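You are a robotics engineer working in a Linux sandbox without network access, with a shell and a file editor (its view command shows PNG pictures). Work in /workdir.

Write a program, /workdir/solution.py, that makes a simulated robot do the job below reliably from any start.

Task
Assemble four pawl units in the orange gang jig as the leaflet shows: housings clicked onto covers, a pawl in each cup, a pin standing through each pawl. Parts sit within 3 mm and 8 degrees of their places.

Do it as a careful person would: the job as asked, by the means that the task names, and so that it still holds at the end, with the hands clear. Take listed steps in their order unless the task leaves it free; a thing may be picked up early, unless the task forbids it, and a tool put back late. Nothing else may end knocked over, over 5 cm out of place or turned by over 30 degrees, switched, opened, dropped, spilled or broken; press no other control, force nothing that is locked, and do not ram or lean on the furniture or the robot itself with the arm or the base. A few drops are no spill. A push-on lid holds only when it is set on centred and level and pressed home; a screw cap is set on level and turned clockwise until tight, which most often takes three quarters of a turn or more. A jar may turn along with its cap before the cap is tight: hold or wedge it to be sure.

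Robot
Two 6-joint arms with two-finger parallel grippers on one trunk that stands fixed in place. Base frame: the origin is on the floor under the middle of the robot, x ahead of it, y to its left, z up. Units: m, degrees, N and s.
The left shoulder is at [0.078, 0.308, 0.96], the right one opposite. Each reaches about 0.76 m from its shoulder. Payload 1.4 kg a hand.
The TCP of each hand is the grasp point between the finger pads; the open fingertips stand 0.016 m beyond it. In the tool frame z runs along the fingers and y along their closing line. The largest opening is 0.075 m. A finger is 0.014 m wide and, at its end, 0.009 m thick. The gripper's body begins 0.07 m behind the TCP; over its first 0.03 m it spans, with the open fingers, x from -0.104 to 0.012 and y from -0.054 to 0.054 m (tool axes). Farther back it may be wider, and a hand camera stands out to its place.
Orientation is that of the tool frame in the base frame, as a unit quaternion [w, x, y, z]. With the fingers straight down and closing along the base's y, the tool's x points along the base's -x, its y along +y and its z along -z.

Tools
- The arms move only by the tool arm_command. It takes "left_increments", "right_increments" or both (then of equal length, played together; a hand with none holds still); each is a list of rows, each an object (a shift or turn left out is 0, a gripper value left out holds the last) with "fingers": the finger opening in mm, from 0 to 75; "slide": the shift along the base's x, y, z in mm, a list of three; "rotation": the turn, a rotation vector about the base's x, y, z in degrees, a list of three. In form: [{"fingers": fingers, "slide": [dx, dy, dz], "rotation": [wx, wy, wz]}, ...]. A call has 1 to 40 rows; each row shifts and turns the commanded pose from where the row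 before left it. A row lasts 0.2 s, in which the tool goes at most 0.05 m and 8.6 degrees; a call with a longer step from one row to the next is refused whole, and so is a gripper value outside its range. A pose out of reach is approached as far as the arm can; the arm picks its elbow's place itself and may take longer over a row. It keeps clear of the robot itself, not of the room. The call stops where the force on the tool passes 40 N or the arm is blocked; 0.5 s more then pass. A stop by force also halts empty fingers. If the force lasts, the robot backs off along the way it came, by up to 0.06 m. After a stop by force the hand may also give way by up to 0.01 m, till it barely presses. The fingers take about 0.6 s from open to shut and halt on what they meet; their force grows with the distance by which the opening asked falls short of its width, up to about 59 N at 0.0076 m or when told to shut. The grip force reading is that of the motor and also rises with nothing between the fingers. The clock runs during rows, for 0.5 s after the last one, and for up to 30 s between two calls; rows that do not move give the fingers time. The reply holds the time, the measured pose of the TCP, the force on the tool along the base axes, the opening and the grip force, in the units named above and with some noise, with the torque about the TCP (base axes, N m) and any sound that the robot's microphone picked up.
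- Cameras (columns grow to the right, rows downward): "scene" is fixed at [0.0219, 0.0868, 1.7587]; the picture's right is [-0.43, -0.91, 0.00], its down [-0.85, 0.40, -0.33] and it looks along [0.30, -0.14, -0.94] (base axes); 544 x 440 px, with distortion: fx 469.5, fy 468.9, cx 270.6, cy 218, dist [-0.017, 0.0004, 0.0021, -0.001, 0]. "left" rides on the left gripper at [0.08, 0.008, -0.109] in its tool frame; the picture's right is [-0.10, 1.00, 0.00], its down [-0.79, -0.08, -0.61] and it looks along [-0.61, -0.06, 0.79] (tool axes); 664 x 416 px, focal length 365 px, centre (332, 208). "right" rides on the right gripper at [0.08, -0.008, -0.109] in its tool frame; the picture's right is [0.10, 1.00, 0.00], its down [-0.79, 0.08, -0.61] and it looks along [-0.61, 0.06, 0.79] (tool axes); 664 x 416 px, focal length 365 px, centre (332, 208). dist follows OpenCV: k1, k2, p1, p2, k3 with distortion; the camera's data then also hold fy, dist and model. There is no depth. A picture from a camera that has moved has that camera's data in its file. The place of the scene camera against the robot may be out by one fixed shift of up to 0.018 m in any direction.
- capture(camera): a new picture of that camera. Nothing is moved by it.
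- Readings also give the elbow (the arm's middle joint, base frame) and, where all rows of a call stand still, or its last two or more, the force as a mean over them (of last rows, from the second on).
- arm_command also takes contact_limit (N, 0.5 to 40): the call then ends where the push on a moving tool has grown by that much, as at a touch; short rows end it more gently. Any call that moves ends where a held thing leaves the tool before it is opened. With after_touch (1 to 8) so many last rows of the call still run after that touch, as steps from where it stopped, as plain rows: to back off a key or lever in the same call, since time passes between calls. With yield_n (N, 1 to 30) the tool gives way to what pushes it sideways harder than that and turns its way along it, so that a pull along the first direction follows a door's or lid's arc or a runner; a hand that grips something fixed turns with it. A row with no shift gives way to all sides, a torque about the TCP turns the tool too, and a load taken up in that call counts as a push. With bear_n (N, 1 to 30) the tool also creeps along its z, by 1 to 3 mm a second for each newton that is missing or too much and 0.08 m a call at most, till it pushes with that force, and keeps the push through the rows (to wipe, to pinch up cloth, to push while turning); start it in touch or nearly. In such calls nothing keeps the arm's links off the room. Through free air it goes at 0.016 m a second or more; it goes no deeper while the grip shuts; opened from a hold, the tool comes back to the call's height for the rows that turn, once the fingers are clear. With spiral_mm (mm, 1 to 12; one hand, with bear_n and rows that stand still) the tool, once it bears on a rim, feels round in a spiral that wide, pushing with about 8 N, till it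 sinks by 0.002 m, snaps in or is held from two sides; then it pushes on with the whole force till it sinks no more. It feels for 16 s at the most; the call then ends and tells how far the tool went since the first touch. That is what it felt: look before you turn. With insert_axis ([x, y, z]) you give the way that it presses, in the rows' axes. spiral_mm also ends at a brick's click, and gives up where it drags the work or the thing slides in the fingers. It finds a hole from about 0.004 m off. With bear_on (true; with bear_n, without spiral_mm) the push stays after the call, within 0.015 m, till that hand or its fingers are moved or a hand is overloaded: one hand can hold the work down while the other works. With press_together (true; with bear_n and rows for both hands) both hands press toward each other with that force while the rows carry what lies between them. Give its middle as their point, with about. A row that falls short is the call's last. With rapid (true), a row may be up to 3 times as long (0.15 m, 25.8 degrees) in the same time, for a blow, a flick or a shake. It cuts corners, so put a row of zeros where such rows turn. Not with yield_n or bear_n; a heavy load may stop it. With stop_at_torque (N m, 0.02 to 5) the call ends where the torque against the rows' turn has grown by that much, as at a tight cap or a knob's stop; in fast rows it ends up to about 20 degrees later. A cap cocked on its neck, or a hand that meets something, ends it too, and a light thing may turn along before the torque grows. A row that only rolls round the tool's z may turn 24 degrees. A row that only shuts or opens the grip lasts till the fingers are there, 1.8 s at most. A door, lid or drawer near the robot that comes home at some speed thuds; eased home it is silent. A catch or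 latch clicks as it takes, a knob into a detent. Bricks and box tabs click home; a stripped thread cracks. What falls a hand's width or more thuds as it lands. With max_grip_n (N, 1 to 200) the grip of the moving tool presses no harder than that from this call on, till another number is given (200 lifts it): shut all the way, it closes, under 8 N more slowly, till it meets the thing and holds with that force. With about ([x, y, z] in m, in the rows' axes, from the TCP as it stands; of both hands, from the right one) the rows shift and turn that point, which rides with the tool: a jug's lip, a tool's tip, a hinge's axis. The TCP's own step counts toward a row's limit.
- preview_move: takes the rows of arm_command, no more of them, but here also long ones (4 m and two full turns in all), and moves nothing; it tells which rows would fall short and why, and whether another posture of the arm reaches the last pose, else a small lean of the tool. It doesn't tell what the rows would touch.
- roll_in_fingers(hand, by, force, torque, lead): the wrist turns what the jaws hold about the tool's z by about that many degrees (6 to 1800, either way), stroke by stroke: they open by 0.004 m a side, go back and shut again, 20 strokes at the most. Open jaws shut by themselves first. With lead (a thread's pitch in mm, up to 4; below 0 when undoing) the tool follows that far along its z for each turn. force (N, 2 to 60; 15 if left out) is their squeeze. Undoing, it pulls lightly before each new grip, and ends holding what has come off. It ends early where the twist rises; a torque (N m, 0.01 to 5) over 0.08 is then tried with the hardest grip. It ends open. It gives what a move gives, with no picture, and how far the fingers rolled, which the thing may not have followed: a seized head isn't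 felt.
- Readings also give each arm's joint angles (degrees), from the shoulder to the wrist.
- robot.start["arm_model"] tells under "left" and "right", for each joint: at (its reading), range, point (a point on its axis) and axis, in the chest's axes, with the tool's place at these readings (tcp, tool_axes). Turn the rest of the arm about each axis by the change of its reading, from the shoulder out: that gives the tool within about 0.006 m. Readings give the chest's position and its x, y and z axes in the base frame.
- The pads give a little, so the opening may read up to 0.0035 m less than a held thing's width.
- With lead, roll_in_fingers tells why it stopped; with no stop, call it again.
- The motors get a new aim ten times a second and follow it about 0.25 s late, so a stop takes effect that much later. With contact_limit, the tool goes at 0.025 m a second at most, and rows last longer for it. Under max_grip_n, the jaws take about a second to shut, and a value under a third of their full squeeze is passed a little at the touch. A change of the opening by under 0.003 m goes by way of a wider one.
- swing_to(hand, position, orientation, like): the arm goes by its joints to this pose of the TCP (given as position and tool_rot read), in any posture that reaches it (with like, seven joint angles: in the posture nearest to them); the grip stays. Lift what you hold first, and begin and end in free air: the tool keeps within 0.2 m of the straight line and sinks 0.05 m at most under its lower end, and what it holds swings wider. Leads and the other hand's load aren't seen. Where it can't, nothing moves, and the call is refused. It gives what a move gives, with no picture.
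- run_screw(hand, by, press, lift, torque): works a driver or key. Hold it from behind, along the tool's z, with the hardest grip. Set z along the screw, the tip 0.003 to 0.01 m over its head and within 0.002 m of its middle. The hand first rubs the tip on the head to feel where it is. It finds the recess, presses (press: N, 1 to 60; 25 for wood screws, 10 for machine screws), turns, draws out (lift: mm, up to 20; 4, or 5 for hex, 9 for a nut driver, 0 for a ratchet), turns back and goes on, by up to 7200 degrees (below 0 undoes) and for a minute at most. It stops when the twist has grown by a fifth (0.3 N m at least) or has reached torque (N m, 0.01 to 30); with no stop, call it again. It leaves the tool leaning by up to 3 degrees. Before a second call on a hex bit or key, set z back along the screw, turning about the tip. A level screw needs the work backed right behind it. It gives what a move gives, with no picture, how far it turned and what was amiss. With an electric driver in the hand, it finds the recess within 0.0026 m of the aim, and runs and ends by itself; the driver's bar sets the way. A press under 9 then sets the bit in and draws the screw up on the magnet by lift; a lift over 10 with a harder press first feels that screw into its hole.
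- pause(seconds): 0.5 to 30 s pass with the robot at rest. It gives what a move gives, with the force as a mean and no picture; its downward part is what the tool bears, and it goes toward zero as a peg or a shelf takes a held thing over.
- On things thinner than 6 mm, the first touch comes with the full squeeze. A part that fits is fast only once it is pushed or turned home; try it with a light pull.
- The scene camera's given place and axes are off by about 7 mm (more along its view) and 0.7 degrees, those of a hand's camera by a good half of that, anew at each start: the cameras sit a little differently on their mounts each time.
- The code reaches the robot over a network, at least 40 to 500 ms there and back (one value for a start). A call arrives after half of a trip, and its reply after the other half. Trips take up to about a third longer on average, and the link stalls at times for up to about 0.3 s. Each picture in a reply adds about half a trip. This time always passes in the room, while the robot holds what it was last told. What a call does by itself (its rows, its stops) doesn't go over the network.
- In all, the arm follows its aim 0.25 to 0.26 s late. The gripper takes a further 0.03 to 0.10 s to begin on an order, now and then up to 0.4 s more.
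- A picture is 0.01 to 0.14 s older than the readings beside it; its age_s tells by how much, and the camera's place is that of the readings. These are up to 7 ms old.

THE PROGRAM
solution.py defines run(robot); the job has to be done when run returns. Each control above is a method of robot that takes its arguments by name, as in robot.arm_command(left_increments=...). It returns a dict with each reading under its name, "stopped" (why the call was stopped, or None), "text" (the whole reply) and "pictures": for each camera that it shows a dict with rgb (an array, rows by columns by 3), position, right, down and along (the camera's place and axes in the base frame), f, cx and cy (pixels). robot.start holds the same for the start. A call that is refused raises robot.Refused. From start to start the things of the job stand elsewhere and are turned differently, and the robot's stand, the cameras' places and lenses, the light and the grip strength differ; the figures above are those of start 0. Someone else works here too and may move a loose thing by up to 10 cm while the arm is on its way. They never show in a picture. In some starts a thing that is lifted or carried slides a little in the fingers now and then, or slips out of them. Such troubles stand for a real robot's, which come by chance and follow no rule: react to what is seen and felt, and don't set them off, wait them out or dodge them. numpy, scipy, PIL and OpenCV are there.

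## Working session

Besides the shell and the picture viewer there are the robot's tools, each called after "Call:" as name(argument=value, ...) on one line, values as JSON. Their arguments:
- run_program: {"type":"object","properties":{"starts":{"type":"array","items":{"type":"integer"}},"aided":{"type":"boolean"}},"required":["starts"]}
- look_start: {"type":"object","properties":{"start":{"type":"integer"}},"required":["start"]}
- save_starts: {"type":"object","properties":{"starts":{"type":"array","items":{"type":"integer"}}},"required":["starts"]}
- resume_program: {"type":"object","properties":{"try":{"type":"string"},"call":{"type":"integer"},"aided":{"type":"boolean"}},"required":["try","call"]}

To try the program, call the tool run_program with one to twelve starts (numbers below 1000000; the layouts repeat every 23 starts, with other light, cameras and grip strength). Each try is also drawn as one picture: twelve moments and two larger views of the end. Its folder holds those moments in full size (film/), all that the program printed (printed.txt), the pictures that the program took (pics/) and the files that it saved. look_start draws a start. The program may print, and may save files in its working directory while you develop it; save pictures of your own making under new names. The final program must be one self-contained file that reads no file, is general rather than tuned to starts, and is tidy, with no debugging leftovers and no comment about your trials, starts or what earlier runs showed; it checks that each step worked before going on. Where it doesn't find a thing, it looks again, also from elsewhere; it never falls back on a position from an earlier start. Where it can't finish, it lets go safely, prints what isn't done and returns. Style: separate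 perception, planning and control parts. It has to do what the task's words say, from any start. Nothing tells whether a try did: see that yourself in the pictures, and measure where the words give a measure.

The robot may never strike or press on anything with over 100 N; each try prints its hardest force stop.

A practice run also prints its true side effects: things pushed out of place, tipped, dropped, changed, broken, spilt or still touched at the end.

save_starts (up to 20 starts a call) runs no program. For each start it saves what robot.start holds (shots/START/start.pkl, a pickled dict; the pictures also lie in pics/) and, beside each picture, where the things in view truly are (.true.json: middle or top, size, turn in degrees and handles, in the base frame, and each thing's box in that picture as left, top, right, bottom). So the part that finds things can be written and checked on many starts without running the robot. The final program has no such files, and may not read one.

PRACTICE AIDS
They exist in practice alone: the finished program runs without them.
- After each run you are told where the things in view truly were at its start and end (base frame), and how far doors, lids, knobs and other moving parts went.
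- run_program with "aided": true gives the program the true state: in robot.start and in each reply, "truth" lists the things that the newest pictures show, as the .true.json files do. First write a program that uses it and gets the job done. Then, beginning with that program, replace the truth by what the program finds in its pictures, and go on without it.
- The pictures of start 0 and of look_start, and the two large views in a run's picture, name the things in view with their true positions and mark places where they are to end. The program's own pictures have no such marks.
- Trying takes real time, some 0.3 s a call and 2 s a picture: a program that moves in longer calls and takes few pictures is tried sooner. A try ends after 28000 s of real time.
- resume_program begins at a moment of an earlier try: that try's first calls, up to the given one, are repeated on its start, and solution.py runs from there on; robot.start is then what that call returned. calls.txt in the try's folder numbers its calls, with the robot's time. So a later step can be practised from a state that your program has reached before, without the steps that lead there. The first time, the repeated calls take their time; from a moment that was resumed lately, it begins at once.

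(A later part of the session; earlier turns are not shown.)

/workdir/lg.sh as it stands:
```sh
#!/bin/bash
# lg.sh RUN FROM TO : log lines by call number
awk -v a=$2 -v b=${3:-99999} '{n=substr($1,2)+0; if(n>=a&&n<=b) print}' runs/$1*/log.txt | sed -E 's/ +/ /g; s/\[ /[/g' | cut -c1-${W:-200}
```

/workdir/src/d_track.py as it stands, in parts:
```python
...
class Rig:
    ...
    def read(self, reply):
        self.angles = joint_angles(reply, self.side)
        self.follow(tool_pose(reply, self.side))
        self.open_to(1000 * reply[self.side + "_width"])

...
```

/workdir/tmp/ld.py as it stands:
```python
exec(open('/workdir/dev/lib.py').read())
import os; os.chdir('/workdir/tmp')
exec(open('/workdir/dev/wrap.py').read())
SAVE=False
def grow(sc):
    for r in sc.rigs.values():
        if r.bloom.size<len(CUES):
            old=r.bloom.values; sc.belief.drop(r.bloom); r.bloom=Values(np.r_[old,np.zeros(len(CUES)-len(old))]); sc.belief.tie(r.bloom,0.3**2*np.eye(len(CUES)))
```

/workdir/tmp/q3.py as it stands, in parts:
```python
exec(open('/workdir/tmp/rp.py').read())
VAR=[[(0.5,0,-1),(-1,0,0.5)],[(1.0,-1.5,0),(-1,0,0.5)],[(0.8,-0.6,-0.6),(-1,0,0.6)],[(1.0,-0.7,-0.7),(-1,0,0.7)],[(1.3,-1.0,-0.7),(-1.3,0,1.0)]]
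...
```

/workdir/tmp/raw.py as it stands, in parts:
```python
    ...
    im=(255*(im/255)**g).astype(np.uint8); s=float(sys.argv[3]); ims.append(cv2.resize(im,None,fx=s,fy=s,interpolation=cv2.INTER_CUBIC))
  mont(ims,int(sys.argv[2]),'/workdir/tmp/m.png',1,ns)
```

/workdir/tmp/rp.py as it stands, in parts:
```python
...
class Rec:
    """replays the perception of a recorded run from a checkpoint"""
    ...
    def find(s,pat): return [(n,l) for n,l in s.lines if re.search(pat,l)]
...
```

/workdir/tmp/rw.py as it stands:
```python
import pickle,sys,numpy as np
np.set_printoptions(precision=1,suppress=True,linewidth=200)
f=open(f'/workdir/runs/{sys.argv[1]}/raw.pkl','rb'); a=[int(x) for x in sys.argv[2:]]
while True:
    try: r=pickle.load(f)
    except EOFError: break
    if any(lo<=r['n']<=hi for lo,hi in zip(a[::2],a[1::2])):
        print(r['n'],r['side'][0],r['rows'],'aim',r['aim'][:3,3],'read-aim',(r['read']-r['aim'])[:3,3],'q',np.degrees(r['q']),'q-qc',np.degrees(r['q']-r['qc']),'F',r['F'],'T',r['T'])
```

Call:
run_program(starts=[84,86,90,98,99,118])

```text
start 84: the program ran to its end; ended at 1822 s after 1014 calls; force stops 0; side effects: none; picture: runs/040_start84/film.png
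truly, at the start (base frame, m): small cover middle [0.334, -0.097, 0.75], turned 111.0 degrees; hub pawl middle [0.531, 0.353, 0.753], turned -88.0 degrees; pivot pin middle [0.545, -0.084, 0.76], turned -90.0 degrees; small cover middle [0.342, -0.254, 0.75], turned -62.0 degrees; hub pawl middle [0.546, 0.31, 0.761], turned -50.0 degrees; pivot pin middle [0.545, -0.128, 0.76], turned -90.0 degrees; small cover middle [0.531, 0.017, 0.75], turned -176.0 degrees; hub pawl middle [0.547, 0.268, 0.761], turned -10.0 degrees; pivot pin middle [0.545, -0.172, 0.76], turned -90.0 degrees; small cover middle [0.458, -0.353, 0.75], turned -136.0 degrees; hub pawl middle [0.555, 0.216, 0.755], turned 41.0 degrees; pivot pin middle [0.545, -0.216, 0.76], turned -90.0 degrees; small housing middle [0.332, 0.264, 0.757], turned -178.0 degrees; small housing middle [0.372, 0.451, 0.757], turned -118.0 degrees; small housing middle [0.453, 0.222, 0.757], turned 107.0 degrees; small housing middle [0.661, 0.338, 0.757], turned -8.0 degrees
truly, at the end (base frame, m): small cover middle [0.449, 0.02, 0.767], turned 1.0 degrees; hub pawl middle [0.314, 0.136, 0.791], turned 1.0 degrees; pivot pin middle [0.416, 0.037, 0.793], turned -106.0 degrees; small cover middle [0.346, 0.12, 0.767], turned 1.0 degrees; hub pawl middle [0.418, 0.037, 0.791], turned 0.0 degrees; small cover middle [0.346, 0.02, 0.767], turned 2.0 degrees; hub pawl middle [0.419, 0.137, 0.791], turned -1.0 degrees; pivot pin middle [0.313, 0.136, 0.793], turned -120.0 degrees; small cover middle [0.45, 0.12, 0.767], turned 0.0 degrees; hub pawl middle [0.314, 0.036, 0.791], turned 2.0 degrees; pivot pin middle [0.417, 0.137, 0.793], turned -61.0 degrees; small housing middle [0.444, 0.02, 0.794], turned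 0.0 degrees; small housing middle [0.341, 0.02, 0.794], turned 2.0 degrees; small housing middle [0.445, 0.12, 0.794], turned -1.0 degrees; small housing middle [0.341, 0.12, 0.794], turned 1.0 degrees
Trouble: a housing is not where it was.

start 86: the program ran to its end; ended at 2039 s after 972 calls; force stops 2, the hardest at 40 N; side effects: none; picture: runs/040_start86/film.png
truly, at the start (base frame, m): small cover middle [0.316, -0.159, 0.75], turned 14.0 degrees; hub pawl middle [0.53, 0.342, 0.753], turned -68.0 degrees; small cover middle [0.442, -0.287, 0.75], turned -39.0 degrees; hub pawl middle [0.546, 0.31, 0.761], turned -50.0 degrees; pivot pin middle [0.545, -0.128, 0.76], turned -90.0 degrees; small cover middle [0.436, -0.145, 0.75], turned 20.0 degrees; hub pawl middle [0.547, 0.268, 0.761], turned -8.0 degrees; pivot pin middle [0.545, -0.172, 0.76], turned -90.0 degrees; small cover middle [0.633, -0.236, 0.75], turned -152.0 degrees; hub pawl middle [0.546, 0.212, 0.753], turned 26.0 degrees; pivot pin middle [0.545, -0.216, 0.76], turned -90.0 degrees; small housing middle [0.334, 0.245, 0.757], turned 37.0 degrees; small housing middle [0.572, 0.066, 0.757], turned -168.0 degrees; small housing middle [0.326, 0.42, 0.757], turned -160.0 degrees; small housing middle [0.446, 0.396, 0.757], turned 44.0 degrees
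truly, at the end (base frame, m): small cover middle [0.346, 0.019, 0.767], turned -1.0 degrees; hub pawl middle [0.419, 0.037, 0.791], turned 0.0 degrees; pivot pin middle [0.313, 0.037, 0.793], turned 104.0 degrees; small cover middle [0.346, 0.12, 0.767], turned -1.0 degrees; hub pawl middle [0.315, 0.137, 0.791], turned 0.0 degrees; pivot pin middle [0.418, 0.037, 0.793], turned 150.0 degrees; small cover middle [0.45, 0.02, 0.767], turned 0.0 degrees; hub pawl middle [0.315, 0.037, 0.791], turned 0.0 degrees; pivot pin middle [0.314, 0.137, 0.793], turned -124.0 degrees; small cover middle [0.45, 0.12, 0.767], turned -2.0 degrees; hub pawl middle [0.419, 0.137, 0.791], turned -1.0 degrees; pivot pin middle [0.417, 0.137, 0.793], turned 33.0 degrees; small housing middle [0.445, 0.12, 0.794], turned -2.0 degrees; small housing middle [0.341, 0.02, 0.794], turned 0.0 degrees; small housing middle [0.445, 0.02, 0.794], turned 0.0 degrees; small housing middle [0.341, 0.12, 0.794], turned 0.0 degrees
Trouble: a cover is not where it was.
Trouble: the arm was stopped: stopped in row 7 (right hand): the force on the tool passed its limit at 40 N (the readings are from after the stop); the commanded pose is now the measured one.
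Trouble: the arm was stopped: stopped in row 8 (right hand): the force on the tool passed its limit at 40 N (the readings are from after the stop); the commanded pose is now the measured one.
Trouble: a cover is not where it was.
Trouble: a housing is not where it was.

start 90: the program ran to its end; ended at 1678 s after 820 calls; force stops 0; side effects: none; picture: runs/040_start90/film.png
truly, at the start (base frame, m): small cover middle [0.451, -0.192, 0.75], turned -175.0 degrees; hub pawl middle [0.545, 0.304, 0.761], turned -90.0 degrees; pivot pin middle [0.545, -0.134, 0.76], turned -90.0 degrees; small cover middle [0.344, -0.172, 0.75], turned 106.0 degrees; hub pawl middle [0.546, 0.26, 0.761], turned -50.0 degrees; pivot pin middle [0.545, -0.178, 0.76], turned -90.0 degrees; small cover middle [0.644, -0.329, 0.75], turned 16.0 degrees; hub pawl middle [0.547, 0.218, 0.761], turned -10.0 degrees; pivot pin middle [0.545, -0.222, 0.76], turned -90.0 degrees; small cover middle [0.444, -0.296, 0.75], turned -77.0 degrees; hub pawl middle [0.545, 0.162, 0.753], turned 22.0 degrees; small housing middle [0.617, 0.4, 0.757], turned 81.0 degrees; small housing middle [0.321, 0.393, 0.757], turned -176.0 degrees; small housing middle [0.334, 0.241, 0.757], turned -90.0 degrees; small housing middle [0.453, 0.349, 0.757], turned 113.0 degrees
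truly, at the end (base frame, m): small cover middle [0.449, -0.03, 0.767], turned 1.0 degrees; hub pawl middle [0.418, 0.086, 0.791], turned 4.0 degrees; pivot pin middle [0.314, -0.013, 0.793], turned 150.0 degrees; small cover middle [0.346, 0.07, 0.767], turned 0.0 degrees; hub pawl middle [0.315, -0.014, 0.791], turned 0.0 degrees; small cover middle [0.449, 0.07, 0.767], turned 2.0 degrees; hub pawl middle [0.314, 0.086, 0.791], turned 1.0 degrees; pivot pin middle [0.312, 0.087, 0.793], turned -31.0 degrees; small cover middle [0.346, -0.03, 0.767], turned 0.0 degrees; pivot pin middle [0.416, 0.086, 0.793], turned -139.0 degrees; small housing middle [0.444, -0.03, 0.794], turned 1.0 degrees; small housing middle [0.341, 0.07, 0.794], turned 1.0 degrees; small housing middle [0.444, 0.07, 0.794], turned 2.0 degrees; small housing middle [0.341, -0.03, 0.794], turned 0.0 degrees
Trouble: a cover is not where it was.

start 98: the program ran to its end; ended at 1805 s after 955 calls; force stops 0; side effects: none; picture: runs/040_start98/film.png
truly, at the start (base frame, m): small cover middle [0.319, -0.154, 0.75], turned 30.0 degrees; hub pawl middle [0.545, 0.304, 0.761], turned -90.0 degrees; pivot pin middle [0.545, -0.134, 0.76], turned -90.0 degrees; small cover middle [0.319, -0.313, 0.75], turned 43.0 degrees; hub pawl middle [0.546, 0.26, 0.761], turned -50.0 degrees; small cover middle [0.422, -0.215, 0.75], turned 93.0 degrees; hub pawl middle [0.559, 0.228, 0.753], turned -35.0 degrees; pivot pin middle [0.545, -0.222, 0.76], turned -90.0 degrees; small cover middle [0.45, -0.374, 0.75], turned 94.0 degrees; hub pawl middle [0.56, 0.162, 0.752], turned 68.0 degrees; pivot pin middle [0.545, -0.266, 0.76], turned -90.0 degrees; small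 housing middle [0.307, 0.184, 0.757], turned 129.0 degrees; small housing middle [0.293, 0.323, 0.757], turned -129.0 degrees; small housing middle [0.649, 0.332, 0.757], turned 74.0 degrees; small housing middle [0.444, 0.261, 0.757], turned 103.0 degrees; leaflet middle [0.694, -0.114, 0.873], turned -83.0 degrees
truly, at the end (base frame, m): small cover middle [0.45, -0.03, 0.767], turned 1.0 degrees; hub pawl middle [0.419, 0.087, 0.791], turned -1.0 degrees; pivot pin middle [0.313, -0.013, 0.793], turned 46.0 degrees; small cover middle [0.346, 0.07, 0.767], turned 1.0 degrees; hub pawl middle [0.315, -0.014, 0.791], turned 0.0 degrees; pivot pin middle [0.416, -0.014, 0.793], turned -15.0 degrees; small cover middle [0.346, -0.03, 0.767], turned 0.0 degrees; hub pawl middle [0.314, 0.086, 0.791], turned 1.0 degrees; pivot pin middle [0.313, 0.086, 0.793], turned -29.0 degrees; small cover middle [0.45, 0.07, 0.767], turned -1.0 degrees; hub pawl middle [0.418, -0.014, 0.791], turned 1.0 degrees; pivot pin middle [0.417, 0.087, 0.793], turned -106.0 degrees; small housing middle [0.341, 0.07, 0.794], turned 1.0 degrees; small housing middle [0.341, -0.03, 0.794], turned 0.0 degrees; small housing middle [0.444, -0.03, 0.794], turned 1.0 degrees; small housing middle [0.445, 0.07, 0.794], turned -1.0 degrees

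start 99: the program ran to its end; ended at 2224 s after 1078 calls; force stops 0; side effects: none; picture: runs/040_start99/film.png
truly, at the start (base frame, m): small cover middle [0.308, -0.145, 0.75], turned -175.0 degrees; hub pawl middle [0.558, 0.299, 0.755], turned -90.0 degrees; pivot pin middle [0.545, -0.134, 0.76], turned -90.0 degrees; small cover middle [0.334, -0.394, 0.75], turned -54.0 degrees; hub pawl middle [0.546, 0.26, 0.761], turned -50.0 degrees; small cover middle [0.442, -0.222, 0.75], turned 154.0 degrees; hub pawl middle [0.533, 0.22, 0.757], turned -16.0 degrees; pivot pin middle [0.545, -0.222, 0.76], turned -90.0 degrees; small cover middle [0.654, -0.273, 0.75], turned -56.0 degrees; hub pawl middle [0.547, 0.175, 0.761], turned 30.0 degrees; pivot pin middle [0.545, -0.266, 0.76], turned -90.0 degrees; small housing middle [0.396, 0.22, 0.757], turned 53.0 degrees; small housing middle [0.307, 0.379, 0.757], turned 152.0 degrees; small housing middle [0.537, 0.096, 0.757], turned 103.0 degrees; small housing middle [0.422, 0.376, 0.757], turned 180.0 degrees
truly, at the end (base frame, m): small cover middle [0.346, -0.03, 0.767], turned -2.0 degrees; hub pawl middle [0.315, -0.012, 0.791], turned -2.0 degrees; pivot pin middle [0.417, -0.012, 0.793], turned 135.0 degrees; small cover middle [0.345, 0.07, 0.767], turned 0.0 degrees; hub pawl middle [0.314, 0.088, 0.791], turned -1.0 degrees; small cover middle [0.45, -0.03, 0.767], turned -1.0 degrees; hub pawl middle [0.419, 0.086, 0.791], turned -1.0 degrees; pivot pin middle [0.313, 0.088, 0.793], turned -43.0 degrees; small cover middle [0.45, 0.069, 0.767], turned 1.0 degrees; hub pawl middle [0.419, -0.012, 0.791], turned -1.0 degrees; small housing middle [0.445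, 0.069, 0.794], turned 1.0 degrees; small housing middle [0.444, -0.03, 0.794], turned -1.0 degrees; small housing middle [0.34, 0.07, 0.794], turned -1.0 degrees; small housing middle [0.341, -0.03, 0.794], turned -2.0 degrees
Trouble: a pawl is not where it was.

start 118: the program ran to its end; ended at 2438 s after 1187 calls; force stops 0; side effects: none; picture: runs/040_start118/film.png
truly, at the start (base frame, m): small cover middle [0.323, -0.147, 0.75], turned 83.0 degrees; hub pawl middle [0.495, 0.404, 0.761], turned -90.0 degrees; pivot pin middle [0.495, -0.034, 0.76], turned -90.0 degrees; small cover middle [0.352, -0.253, 0.75], turned -13.0 degrees; hub pawl middle [0.496, 0.36, 0.761], turned -50.0 degrees; pivot pin middle [0.495, -0.078, 0.76], turned -90.0 degrees; small cover middle [0.433, -0.042, 0.75], turned -159.0 degrees; hub pawl middle [0.497, 0.318, 0.761], turned -10.0 degrees; pivot pin middle [0.495, -0.122, 0.76], turned -90.0 degrees; small cover middle [0.489, -0.29, 0.75], turned -116.0 degrees; hub pawl middle [0.484, 0.273, 0.757], turned 19.0 degrees; pivot pin middle [0.495, -0.166, 0.76], turned -90.0 degrees; small housing middle [0.365, 0.323, 0.757], turned 123.0 degrees; small housing middle [0.243, 0.305, 0.757], turned -70.0 degrees; small housing middle [0.411, 0.484, 0.757], turned -98.0 degrees; small housing middle [0.579, 0.476, 0.757], turned 75.0 degrees
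truly, at the end (base frame, m): small cover middle [0.4, 0.07, 0.767], turned -2.0 degrees; hub pawl middle [0.368, 0.187, 0.791], turned 0.0 degrees; pivot pin middle [0.368, 0.087, 0.793], turned 135.0 degrees; small cover middle [0.296, 0.17, 0.767], turned 3.0 degrees; hub pawl middle [0.369, 0.087, 0.791], turned -1.0 degrees; pivot pin middle [0.262, 0.086, 0.793], turned 105.0 degrees; small cover middle [0.296, 0.07, 0.767], turned 2.0 degrees; hub pawl middle [0.264, 0.185, 0.791], turned -1.0 degrees; pivot pin middle [0.262, 0.185, 0.793], turned 25.0 degrees; small cover middle [0.4, 0.17, 0.767], turned 0.0 degrees; hub pawl middle [0.264, 0.086, 0.791], turned 2.0 degrees; pivot pin middle [0.367, 0.187, 0.793], turned -17.0 degrees; small housing middle [0.395, 0.07, 0.794], turned -1.0 degrees; small housing middle [0.394, 0.17, 0.794], turned 0.0 degrees; small housing middle [0.291, 0.07, 0.794], turned 2.0 degrees; small housing middle [0.291, 0.17, 0.794], turned 3.0 degrees
Trouble: the arm was stopped: out of reach.
Trouble: the arm was stopped: out of reach.
```

```bash
cd /workdir; for s in 84 86 90 98 99 118; do echo == $s; grep EXAMINED runs/040_start$s/log.txt | tail -4 | cut -c1-260; grep "TROUBLE\|TEXT" runs/040_start$s/log.txt | grep -v "heard: snap" | cut -c1-260; done
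```

```text
== 84
[1006 1788s] EXAMINED pin [ 0.1 -0.1  0.3] yaw -0.0 tilt 0.2 [ 0.85 65.19] at [318.  48.] hyaw False shank True
[1006 1788s] EXAMINED pawl [-0.   0.1 -0.4] yaw 0.8 tilt 0.4 [  0.87 278.77] at [318.  48.] hyaw 2.0 shank False
[1013 1812s] EXAMINED pin [0.2 0.1 0.2] yaw 0.3 tilt 0.3 [ 0.89 62.87] at [314. 149.] hyaw False shank True
[1013 1812s] EXAMINED pawl [-0.2  0.  -0.7] yaw 0.8 tilt 0.4 [  0.85 281.74] at [314. 149.] hyaw 1.0 shank False
[250 525s] TROUBLE a housing is not where it was
== 86
[963 2002s] EXAMINED pin [ 0.  -0.   0.1] yaw 0.8 tilt 0.3 [ 0.89 63.91] at [303.  31.] hyaw False shank True
[963 2002s] EXAMINED pawl [-0.2  0.1 -0.3] yaw -0.4 tilt 1.3 [  0.91 262.06] at [303.  31.] hyaw -0.4 shank False
[969 2024s] EXAMINED pin [ 0.4  0.3 -0.1] yaw 0.2 tilt 2.1 [ 0.83 68.67] at [306. 131.] hyaw False shank True
[969 2024s] EXAMINED pawl [ 0.4  0.4 -0.5] yaw -0.1 tilt 0.9 [  0.84 281.25] at [306. 131.] hyaw -0.4 shank False
[107 279s] TROUBLE a cover is not where it was
[109 284s] TEXT stopped in row 7 (right hand): the force on the tool passed its limit at 40 N (the readings are from after the stop); the commanded pose is now the measured one | right joints allow a turn about the tool's z of: [40.0, 0.0] / stops so far: 1, t
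[110 286s] TROUBLE the arm was stopped: stopped in row 7 (right hand): the force on the tool passed its limit at 40 N (the readings are from after the stop); the commanded pose is now the measured one
[112 291s] TEXT stopped in row 8 (right hand): the force on the tool passed its limit at 40 N (the readings are from after the stop); the commanded pose is now the measured one | right joints allow a turn about the tool's z of: [40.0, 0.0] / stops so far: 2, t
[113 293s] TROUBLE the arm was stopped: stopped in row 8 (right hand): the force on the tool passed its limit at 40 N (the readings are from after the stop); the commanded pose is now the measured one
[120 313s] TROUBLE a cover is not where it was
[182 451s] TROUBLE a housing is not where it was
== 90
[812 1640s] EXAMINED pin [ 0.5  0.2 -0.6] yaw 0.8 tilt 1.7 [ 0.89 71.88] at [320. -11.] hyaw False shank True
[812 1640s] EXAMINED pawl [ 0.5  0.1 -0.5] yaw 0.6 tilt 0.5 [  0.8  293.73] at [320. -11.] hyaw 0.4 shank False
[819 1667s] EXAMINED pin [-0.   0.1 -0.6] yaw 0.8 tilt 0.5 [ 0.91 68.89] at [319.  89.] hyaw False shank True
[819 1667s] EXAMINED pawl [-0.2 -0.1 -0.5] yaw 0.5 tilt 0.1 [  0.84 286.61] at [319.  89.] hyaw 0.7 shank False
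[103 286s] TROUBLE a cover is not where it was
== 98
[944 1758s] EXAMINED pin [-0.   0.2 -0.6] yaw -0.7 tilt 1.0 [ 0.88 70.46] at [313. -17.] hyaw False shank True
[944 1758s] EXAMINED pawl [-0.2 -0.2 -0.2] yaw 0.4 tilt 0.8 [  0.79 288.08] at [313. -17.] hyaw -0.1 shank False
[952 1789s] EXAMINED pin [ 0.2  0.1 -0.3] yaw -0.7 tilt 1.2 [ 0.87 70.85] at [313.  83.] hyaw False shank True
[952 1789s] EXAMINED pawl [-0.1  0.1 -0.5] yaw 0.6 tilt 0.6 [  0.83 268.62] at [313.  83.] hyaw 1.0 shank False
== 99
[1070 2191s] EXAMINED pin [-0.2  0.2  0.1] yaw 0.4 tilt 1.1 [ 0.87 68.59] at [317. -14.] hyaw False shank True
[1070 2191s] EXAMINED pawl [-0.   0.1 -0.4] yaw -0.7 tilt 0.5 [  0.83 284.76] at [317. -14.] hyaw -1.8 shank False
[1077 2214s] EXAMINED pin [ 0.2  0.2 -0.1] yaw 0.6 tilt 0.8 [ 0.91 62.94] at [316.  86.] hyaw False shank True
[1077 2214s] EXAMINED pawl [-0.   0.1 -0.4] yaw -0.8 tilt 0.9 [  0.85 278.68] at [316.  86.] hyaw -0.7 shank False
[509 1048s] TROUBLE a pawl is not where it was
== 118
[1179 2405s] EXAMINED pin [-0.2  0.1 -0.6] yaw -0.3 tilt 0.6 [ 0.84 67.49] at [259.  87.] hyaw False shank True
[1179 2405s] EXAMINED pawl [ 0.   0.1 -0.5] yaw 0.9 tilt 0.2 [  0.91 264.75] at [259.  87.] hyaw 2.2 shank False
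[1186 2429s] EXAMINED pin [-0.   0.1 -0.6] yaw 0.0 tilt 0.4 [ 0.9  63.48] at [258. 186.] hyaw False shank True
[1186 2429s] EXAMINED pawl [ 0.1  0.4 -0.6] yaw -2.6 tilt 0.5 [  0.78 280.73] at [258. 186.] hyaw 3.5 shank False
[59 234s] TEXT None | right hand out of reach, approached as far as the arm can: row 12 (row 12: the arm would meet the robot's body; short by 0.009 m and 6.0 degrees) / right joints allow a turn about the tool's z of: [100.0, 0.0]
[60 235s] TROUBLE the arm was stopped: out of reach
[113 428s] TEXT None | right hand out of reach, approached as far as the arm can: row 12 (row 12: the arm would meet the robot's body; short by 0.009 m and 6.0 degrees) / right joints allow a turn about the tool's z of: [100.0, 0.0]
[114 430s] TROUBLE the arm was stopped: out of reach
```

View /workdir/runs/040_start99/film.png

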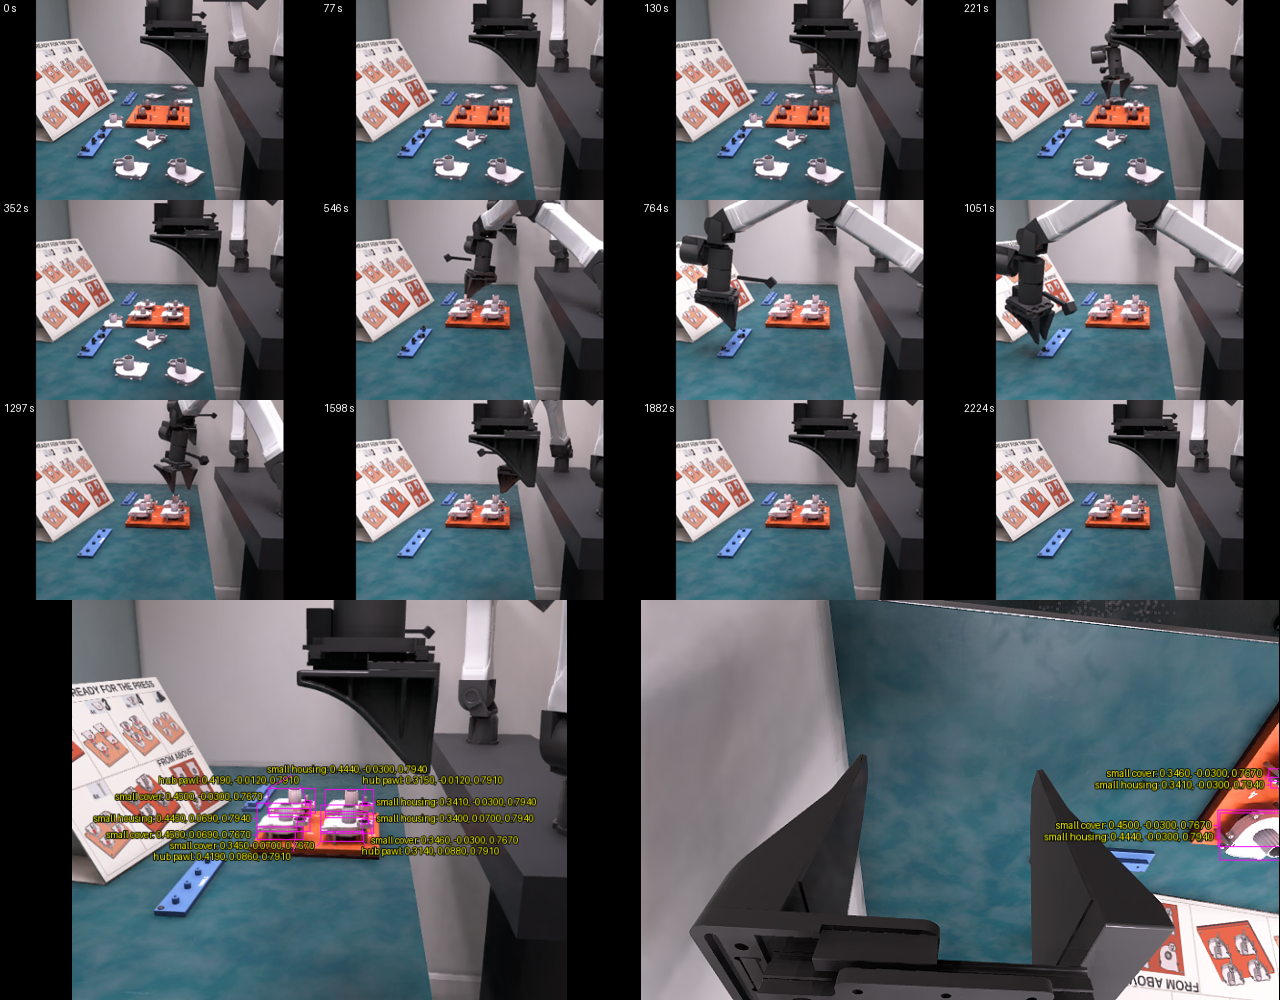

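```bash
cd /workdir; export OMP_NUM_THREADS=1 OPENBLAS_NUM_THREADS=1; cat tmp/raw.py; cat > tmp/fin.py <<'E'
# montage of the last close-up of each station
exec(open('/workdir/tmp/rp.py').read())
rows=[]
for run in sys.argv[1:]:
    R=Rec(run); ev=[n for n,l in R.find('^EXAMINED pin')][-4:]; ims=[]
    for n in ev:
        m=max(k for k in R.pm if k<=n); im=cv2.imread(R.pm[m])[42:162,272:392]
        im=(255*(im/255.)**0.7).astype(np.uint8); im=cv2.resize(im,None,fx=2.5,fy=2.5,interpolation=cv2.INTER_CUBIC); cv2.putText(im,f'{run[4:]} {m}',(4,16),0,0.5,(0,255,255),1); ims.append(im)
    rows.append(np.hstack(ims))
cv2.imwrite('/workdir/tmp/m.png',np.vstack(rows))
E
python3 tmp/fin.py 040_start84 040_start90 040_start99; W=200 ./lg.sh 040_start86 90 125 | grep -v "creep" | cut -c1-250 | uniq; python3 tmp/rw.py 040_start86 100 116
```

```text
import sys,glob,cv2,os,numpy as np; sys.path.insert(0,'/workdir/dev'); from mont import mont
def picmap(r):
    fs=sorted([f for f in glob.glob(f'{r}/pics/*.png') if 'scene' not in f and not os.path.basename(f).startswith('000')],key=lambda f:int(os.path.basename(f).split('_')[0]))
    ns=[int(l.split()[0]) for l in open(f'{r}/calls.txt') if 'capture' in l]
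    return dict(zip(ns[::-1],fs[::-1]))
# raw.py RUN cols scale gamma x0 x1 y0 y1 n...
if __name__=='__main__':
  r=sorted(glob.glob(f'/workdir/runs/{sys.argv[1]}*'))[0]; g=float(sys.argv[4]); x0,x1,y0,y1=map(int,sys.argv[5:9]); ns=sys.argv[9:]
  ims=[]; pm=picmap(r)
  for n in ns:
    im=cv2.imread(pm[int(n)])[y0:y1,x0:x1]
    im=(255*(im/255)**g).astype(np.uint8); s=float(sys.argv[3]); ims.append(cv2.resize(im,None,fx=s,fy=s,interpolation=cv2.INTER_CUBIC))
  mont(ims,int(sys.argv[2]),'/workdir/tmp/m.png',1,ns)
[90 240s] fingers 0 57.1 jitter [-0. 0. 0.4]
[91 240s] look right 0.5s shift [1.15 0.3 ] cov0.87/593 rac0.95/456 cov0.79/156 pin0.66/74 pin0.40/19
[91 240s] GRIPPED w 57.1 [0. 0. -1.2 0. 0. 0.1]
[92 244s] move r [410.8 -290.7 74.2] by 45.0 err [-1.94 -0.22 -1.94] rot [-0.08 0.4 0.03] F [-1.4, 0.2, -1.5] w 57.1
[93 244s] look right 0.3s shift [1.07 0.27] cov0.86/590 rac0.96/519 cov0.86/276 pin0.58/60 pin0.63/70
[93 244s] PICKED cover w 57.1 inhand [0. 0. -1.2 0.1 0. 0.1]
[94 247s] move r [409.8 -290.7 90. ] by 16.5 err [-1.2 -0.07 -1.34] rot [-0.02 0.13 -0.01] F [0.3, 0.6, -1.0] w 57.1
[95 252s] move r [326.9 112.4 92.8] by 411.3 err [0.44 -0.39 -2.01] rot [-0.3 0.06 -0.07] F [-1.4, -2.3, -0.4] w 57.1
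[96 252s] look right 1.0s shift [2.18 0.38] cov0.52/593 jig0.71/1532 hou0.82/120 hou0.75/1092 hou0.76/144 rac0.95/339 str0.82/186 cov0.80/72 cov0.86/213 cov0.87/583
[97 256s] move r [326.9 112.4 71.9] by 17.0 err [-0. 0.16 0.57] rot [-0.18 0.1 -0.15] F [-0.2, -1.3, 1.4] w 57.1
[98 256s] look right 0.6s shift [0.52 0.12] cov0.65/587 jig0.67/1720 hou0.90/111 hou0.74/998 hou0.87/84 rac0.92/309 str0.81/153 cov0.70/21 cov0.87/174 cov0.87/601
[99 260s] move r [327. 112.4 45.3] by 26.5 err [-0.05 0.56 3.48] rot [-0.16 0.24 -0.1 ] F [-0.1, 0.4, 2.1] w 57.1
[100 260s] look right 0.6s shift [1.31 0.21] cov0.74/527 jig0.66/1813 hou0.82/87 hou0.75/760 hou0.81/30 rac0.95/213 str0.81/24 cov0.83/105 cov0.89/505
[100 260s] DOWN [-0.5 -0.4 1.4] yaw -0.2 tilt 0.5 inhand [4.6 -0.1 28.6] w 57.1
[101 264s] fingers 67.1 67.1 jitter [0. 0.5 0.5]
[102 267s] move r [326.8 113.4 94.5] by 45.0 err [0.58 0.08 -0.06] rot [0.05 0.06 -0.02] F [-0.2, -0.2, -1.7] w 67.1
[103 267s] look right 0.8s shift [1.64 0.29] han0.84/686 jig0.61/2318 hou0.87/129 hou0.75/1082 hou0.75/207 rac0.94/327 str0.79/183 cov0.88/60 cov0.87/183 cov0.88/582
[103 267s] EXAMINED cover [-0.8 -0.3 1.7] yaw -0.1 tilt 0.2 [0.84 591.73] at [330. 112.] hyaw False shank False
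[103 267s] GRIP cover [619.1 -250.5 -0.2] yaw -154.0 tilt 0.2 right True w 70 tip [5.8 2.9 10.5] roll 0 goal [434.3 108.6 17.6] yaw -2.0 tilt 0.2 lean 36 36
[104 275s] move r [610.7 -246.6 90. ] by 457.8 err [4.7 1.01 9.45] rot [0.4 -1.48 -0.16] F [-7.4, -2.6, -0.1] w 67.1
[105 277s] move r [610.7 -246.6 69.3] by 30.6 err [5. 1.11 8.42] rot [0.3 -1.2 0.1] F [1.9, 0.9, 0.6] w 67.1
[106 279s] fingers 75.0 75.0 jitter [0.6 0. 2. ]
[107 279s] look right 0.2s shift [0.71 0.09] han0.90/696 cov0.19/645
[107 279s] LOSE cover [612.22 -253.9 14.76]
[107 279s] TROUBLE a cover is not where it was
[108 282s] fingers 75 75.0 jitter [1.1 0.2 3.3]
[109 284s] TEXT stopped in row 7 (right hand): the force on the tool passed its limit at 40 N (the readings are from after the stop); the commanded pose is now the measured one | right joints allow a 
[110 286s] TROUBLE the arm was stopped: stopped in row 7 (right hand): the force on the tool passed its limit at 40 N (the readings are from after the stop); the commanded pose is now the measured one
[111 288s] fingers 75 75.0 jitter [-0. -0. 0.1]
[112 291s] TEXT stopped in row 8 (right hand): the force on the tool passed its limit at 40 N (the readings are from after the stop); the commanded pose is now the measured one | right joints allow a 
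[113 293s] TROUBLE the arm was stopped: stopped in row 8 (right hand): the force on the tool passed its limit at 40 N (the readings are from after the stop); the commanded pose is now the measured one
[114 295s] fingers 75 75.0 jitter [-0.1 0. 0.1]
[115 298s] move r [580.8 -249.3 138.8] by 41.8 err [10.1 2.45 11.6 ] rot [0.71 -3.17 -0.01] F [0.2, -0.4, -0.7] w 75.0
[116 302s] move r [554.3 -257.5 160.3] by 39.4 err [-6.28 5.51 7.5 ] rot [-0.52 -0.82 -1.26] F [-5.3, -0.7, -1.9] w 75.0
[117 302s] look right 0.3s shift [0.26 0.02] han0.89/696 rac0.24/606 pin0.10/25
[117 302s] SEARCHED cover [612. -254. 15.] ['[627.1 -251.5 -0. ] yaw -154.1 tilt 0.0']
[117 302s] GRIP cover [627.1 -251.5 -0. ] yaw -154.1 tilt 0.0 right False w 58 tip [-2. 0. 11.8] roll 0 goal [332.1 -130.2 0. ] yaw -120.0 tilt 0.0 lean 24 24
[118 311s] move r [622.6 -253.7 90. ] by 108.4 err [-5.25 -0.6 -5.09] rot [0.25 0.73 -0.78] F [-6.7, -0.5, -1.6] w 75.0
[119 313s] move r [622.6 -253.7 72.5] by 13.5 err [-1.97 0.01 2.83] rot [0.03 0.11 -0.3 ] F [-4.3, 0.7, 1.0] w 75.0
[120 313s] look right 0.3s shift [0.14 0.04] han0.89/695 rac0.02/165 cov0.13/668
[120 313s] LOSE cover [620.27 -254.85 14.93]
[120 313s] TROUBLE a cover is not where it was
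[121 316s] fingers 75 75.0 jitter [-2.2 -0.1 -1.6]
[122 318s] move r [618.7 -253.8 114. ] by 40.0 err [-1.58 -0.13 0.02] rot [-0.03 0.2 0.02] F [-4.8, -0.9, -0.5] w 75.0
[123 322s] move r [535.4 -258.5 147.8] by 88.6 err [-1.93 0.57 2.08] rot [0.05 0.02 -0.03] F [2.4, -0.1, 0.1] w 75.0
[124 322s] look right 0.2s shift [1.91 0.34] han0.87/695 rac0.76/618 pin0.83/18 pin0.38/45 pin0.29/56
[124 322s] SEARCHED cover [620. -255. 15.] ['[619.1 -250.1 -0. ] yaw -154.0 tilt 0.0']
[124 322s] GRIP cover [619.1 -250.1 -0. ] yaw -154.0 tilt 0.0 right False w 58 tip [-5.1 0. 14.1] roll 0 goal [332.1 -130.2 0. ] yaw -120.0 tilt 0.0 lean 36 36
[125 330s] move r [614.5 -252.4 90. ] by 102.2 err [-2.45 -1.08 -2.48] rot [-0.02 0.18 -0.36] F [-8.2, -0.2, 0.0] w 75.0
101 r 5 aim [325.6 144.3 800. ] read-aim [-0.1  0.6  0.6] q [ 59.6  55.6  63.2  47.2 104.   58.6] q-qc [ 0.  -0.  -0.  -0.  -0.1  0. ] F [-1.7, -1.3, -0.1] T [0.04, 0.02, -0.01]
102 r 10 aim [326.  145.1 850.5] read-aim [ 0.  -0.9 -5. ] q [ 59.5  53.   57.8  55.3 103.9  58.5] q-qc [-0.1  0.5  0.1 -0.2 -0.1 -0.1] F [-0.2, -0.2, -1.7] T [0.01, -0.05, -0.03]
104 r 20 aim [ 631.8 -224.6  844.7] read-aim [ 4.4  3.2 11. ] q [ 14.   70.2  26.2  65.6 125.7  72.7] q-qc [ 0.1 -0.5 -1.2  0.  -0.3 -0.1] F [-7.4, -2.6, -0.1] T [0.06, -0.02, 0.04]
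105 r 7 aim [ 632.6 -219.3  828.9] read-aim [3.8 0.8 4.9] q [ 14.3  69.9  31.8  60.5 125.7  72.2] q-qc [-0.1  0.5 -1.9  0.6 -0.3  0.1] F [1.9, 0.9, 0.6] T [0.01, -0.01, 0.02]
106 r 5 aim [ 636.4 -218.5  833.8] read-aim [ 0.7 -0.   2.3] q [ 14.3  69.9  31.2  60.9 125.7  72.3] q-qc [-0.   0.1 -0.6  0.4  0.   0. ] F [-4.8, -2.7, -0.1] T [0.04, -0.04, 0.02]
108 r 5 aim [ 636.5 -218.7  836.6] read-aim [ 1.  -0.1  3.3] q [ 14.2  70.   30.2  61.6 125.7  72.3] q-qc [-0.   0.2 -1.1  0.7 -0.  -0. ] F [-4.4, -0.5, -0.2] T [0.0, -0.04, 0.01]
111 r 5 aim [ 612.2 -223.1  840.8] read-aim [0.  0.  0.1] q [ 14.4  69.   30.8  68.1 125.6  72.3] q-qc [ 0. -0.  0. -0.  0. -0.] F [6.8, 2.9, 0.6] T [0.02, 0.03, 0.03]
114 r 5 aim [ 613.3 -221.7  852.3] read-aim [-0.1  0.   0.1] q [ 14.5  69.1  28.1  70.2 125.6  72.4] q-qc [ 0. -0.  0.  0. -0.  0.] F [8.3, 1.8, 0.5] T [-0.01, 0.06, 0.02]
115 r 9 aim [ 599.6 -222.3  895.1] read-aim [11.   1.7  9.9] q [ 14.7  63.1  28.2  72.9 125.5  72.7] q-qc [-0.1 -0.2 -1.3 -1.8 -0.1 -0.2] F [0.2, -0.4, -0.7] T [0.03, -0.15, 0.02]
116 r 17 aim [ 576.6 -238.8  916.1] read-aim [-6.7  6.6  2.1] q [ 7.9 56.8 34.  72.4 92.5  6.5] q-qc [ 1.  -4.8  8.9 -4.2  1.2  2.2] F [-5.3, -0.7, -1.9] T [0.01, -0.01, -0.02]
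```

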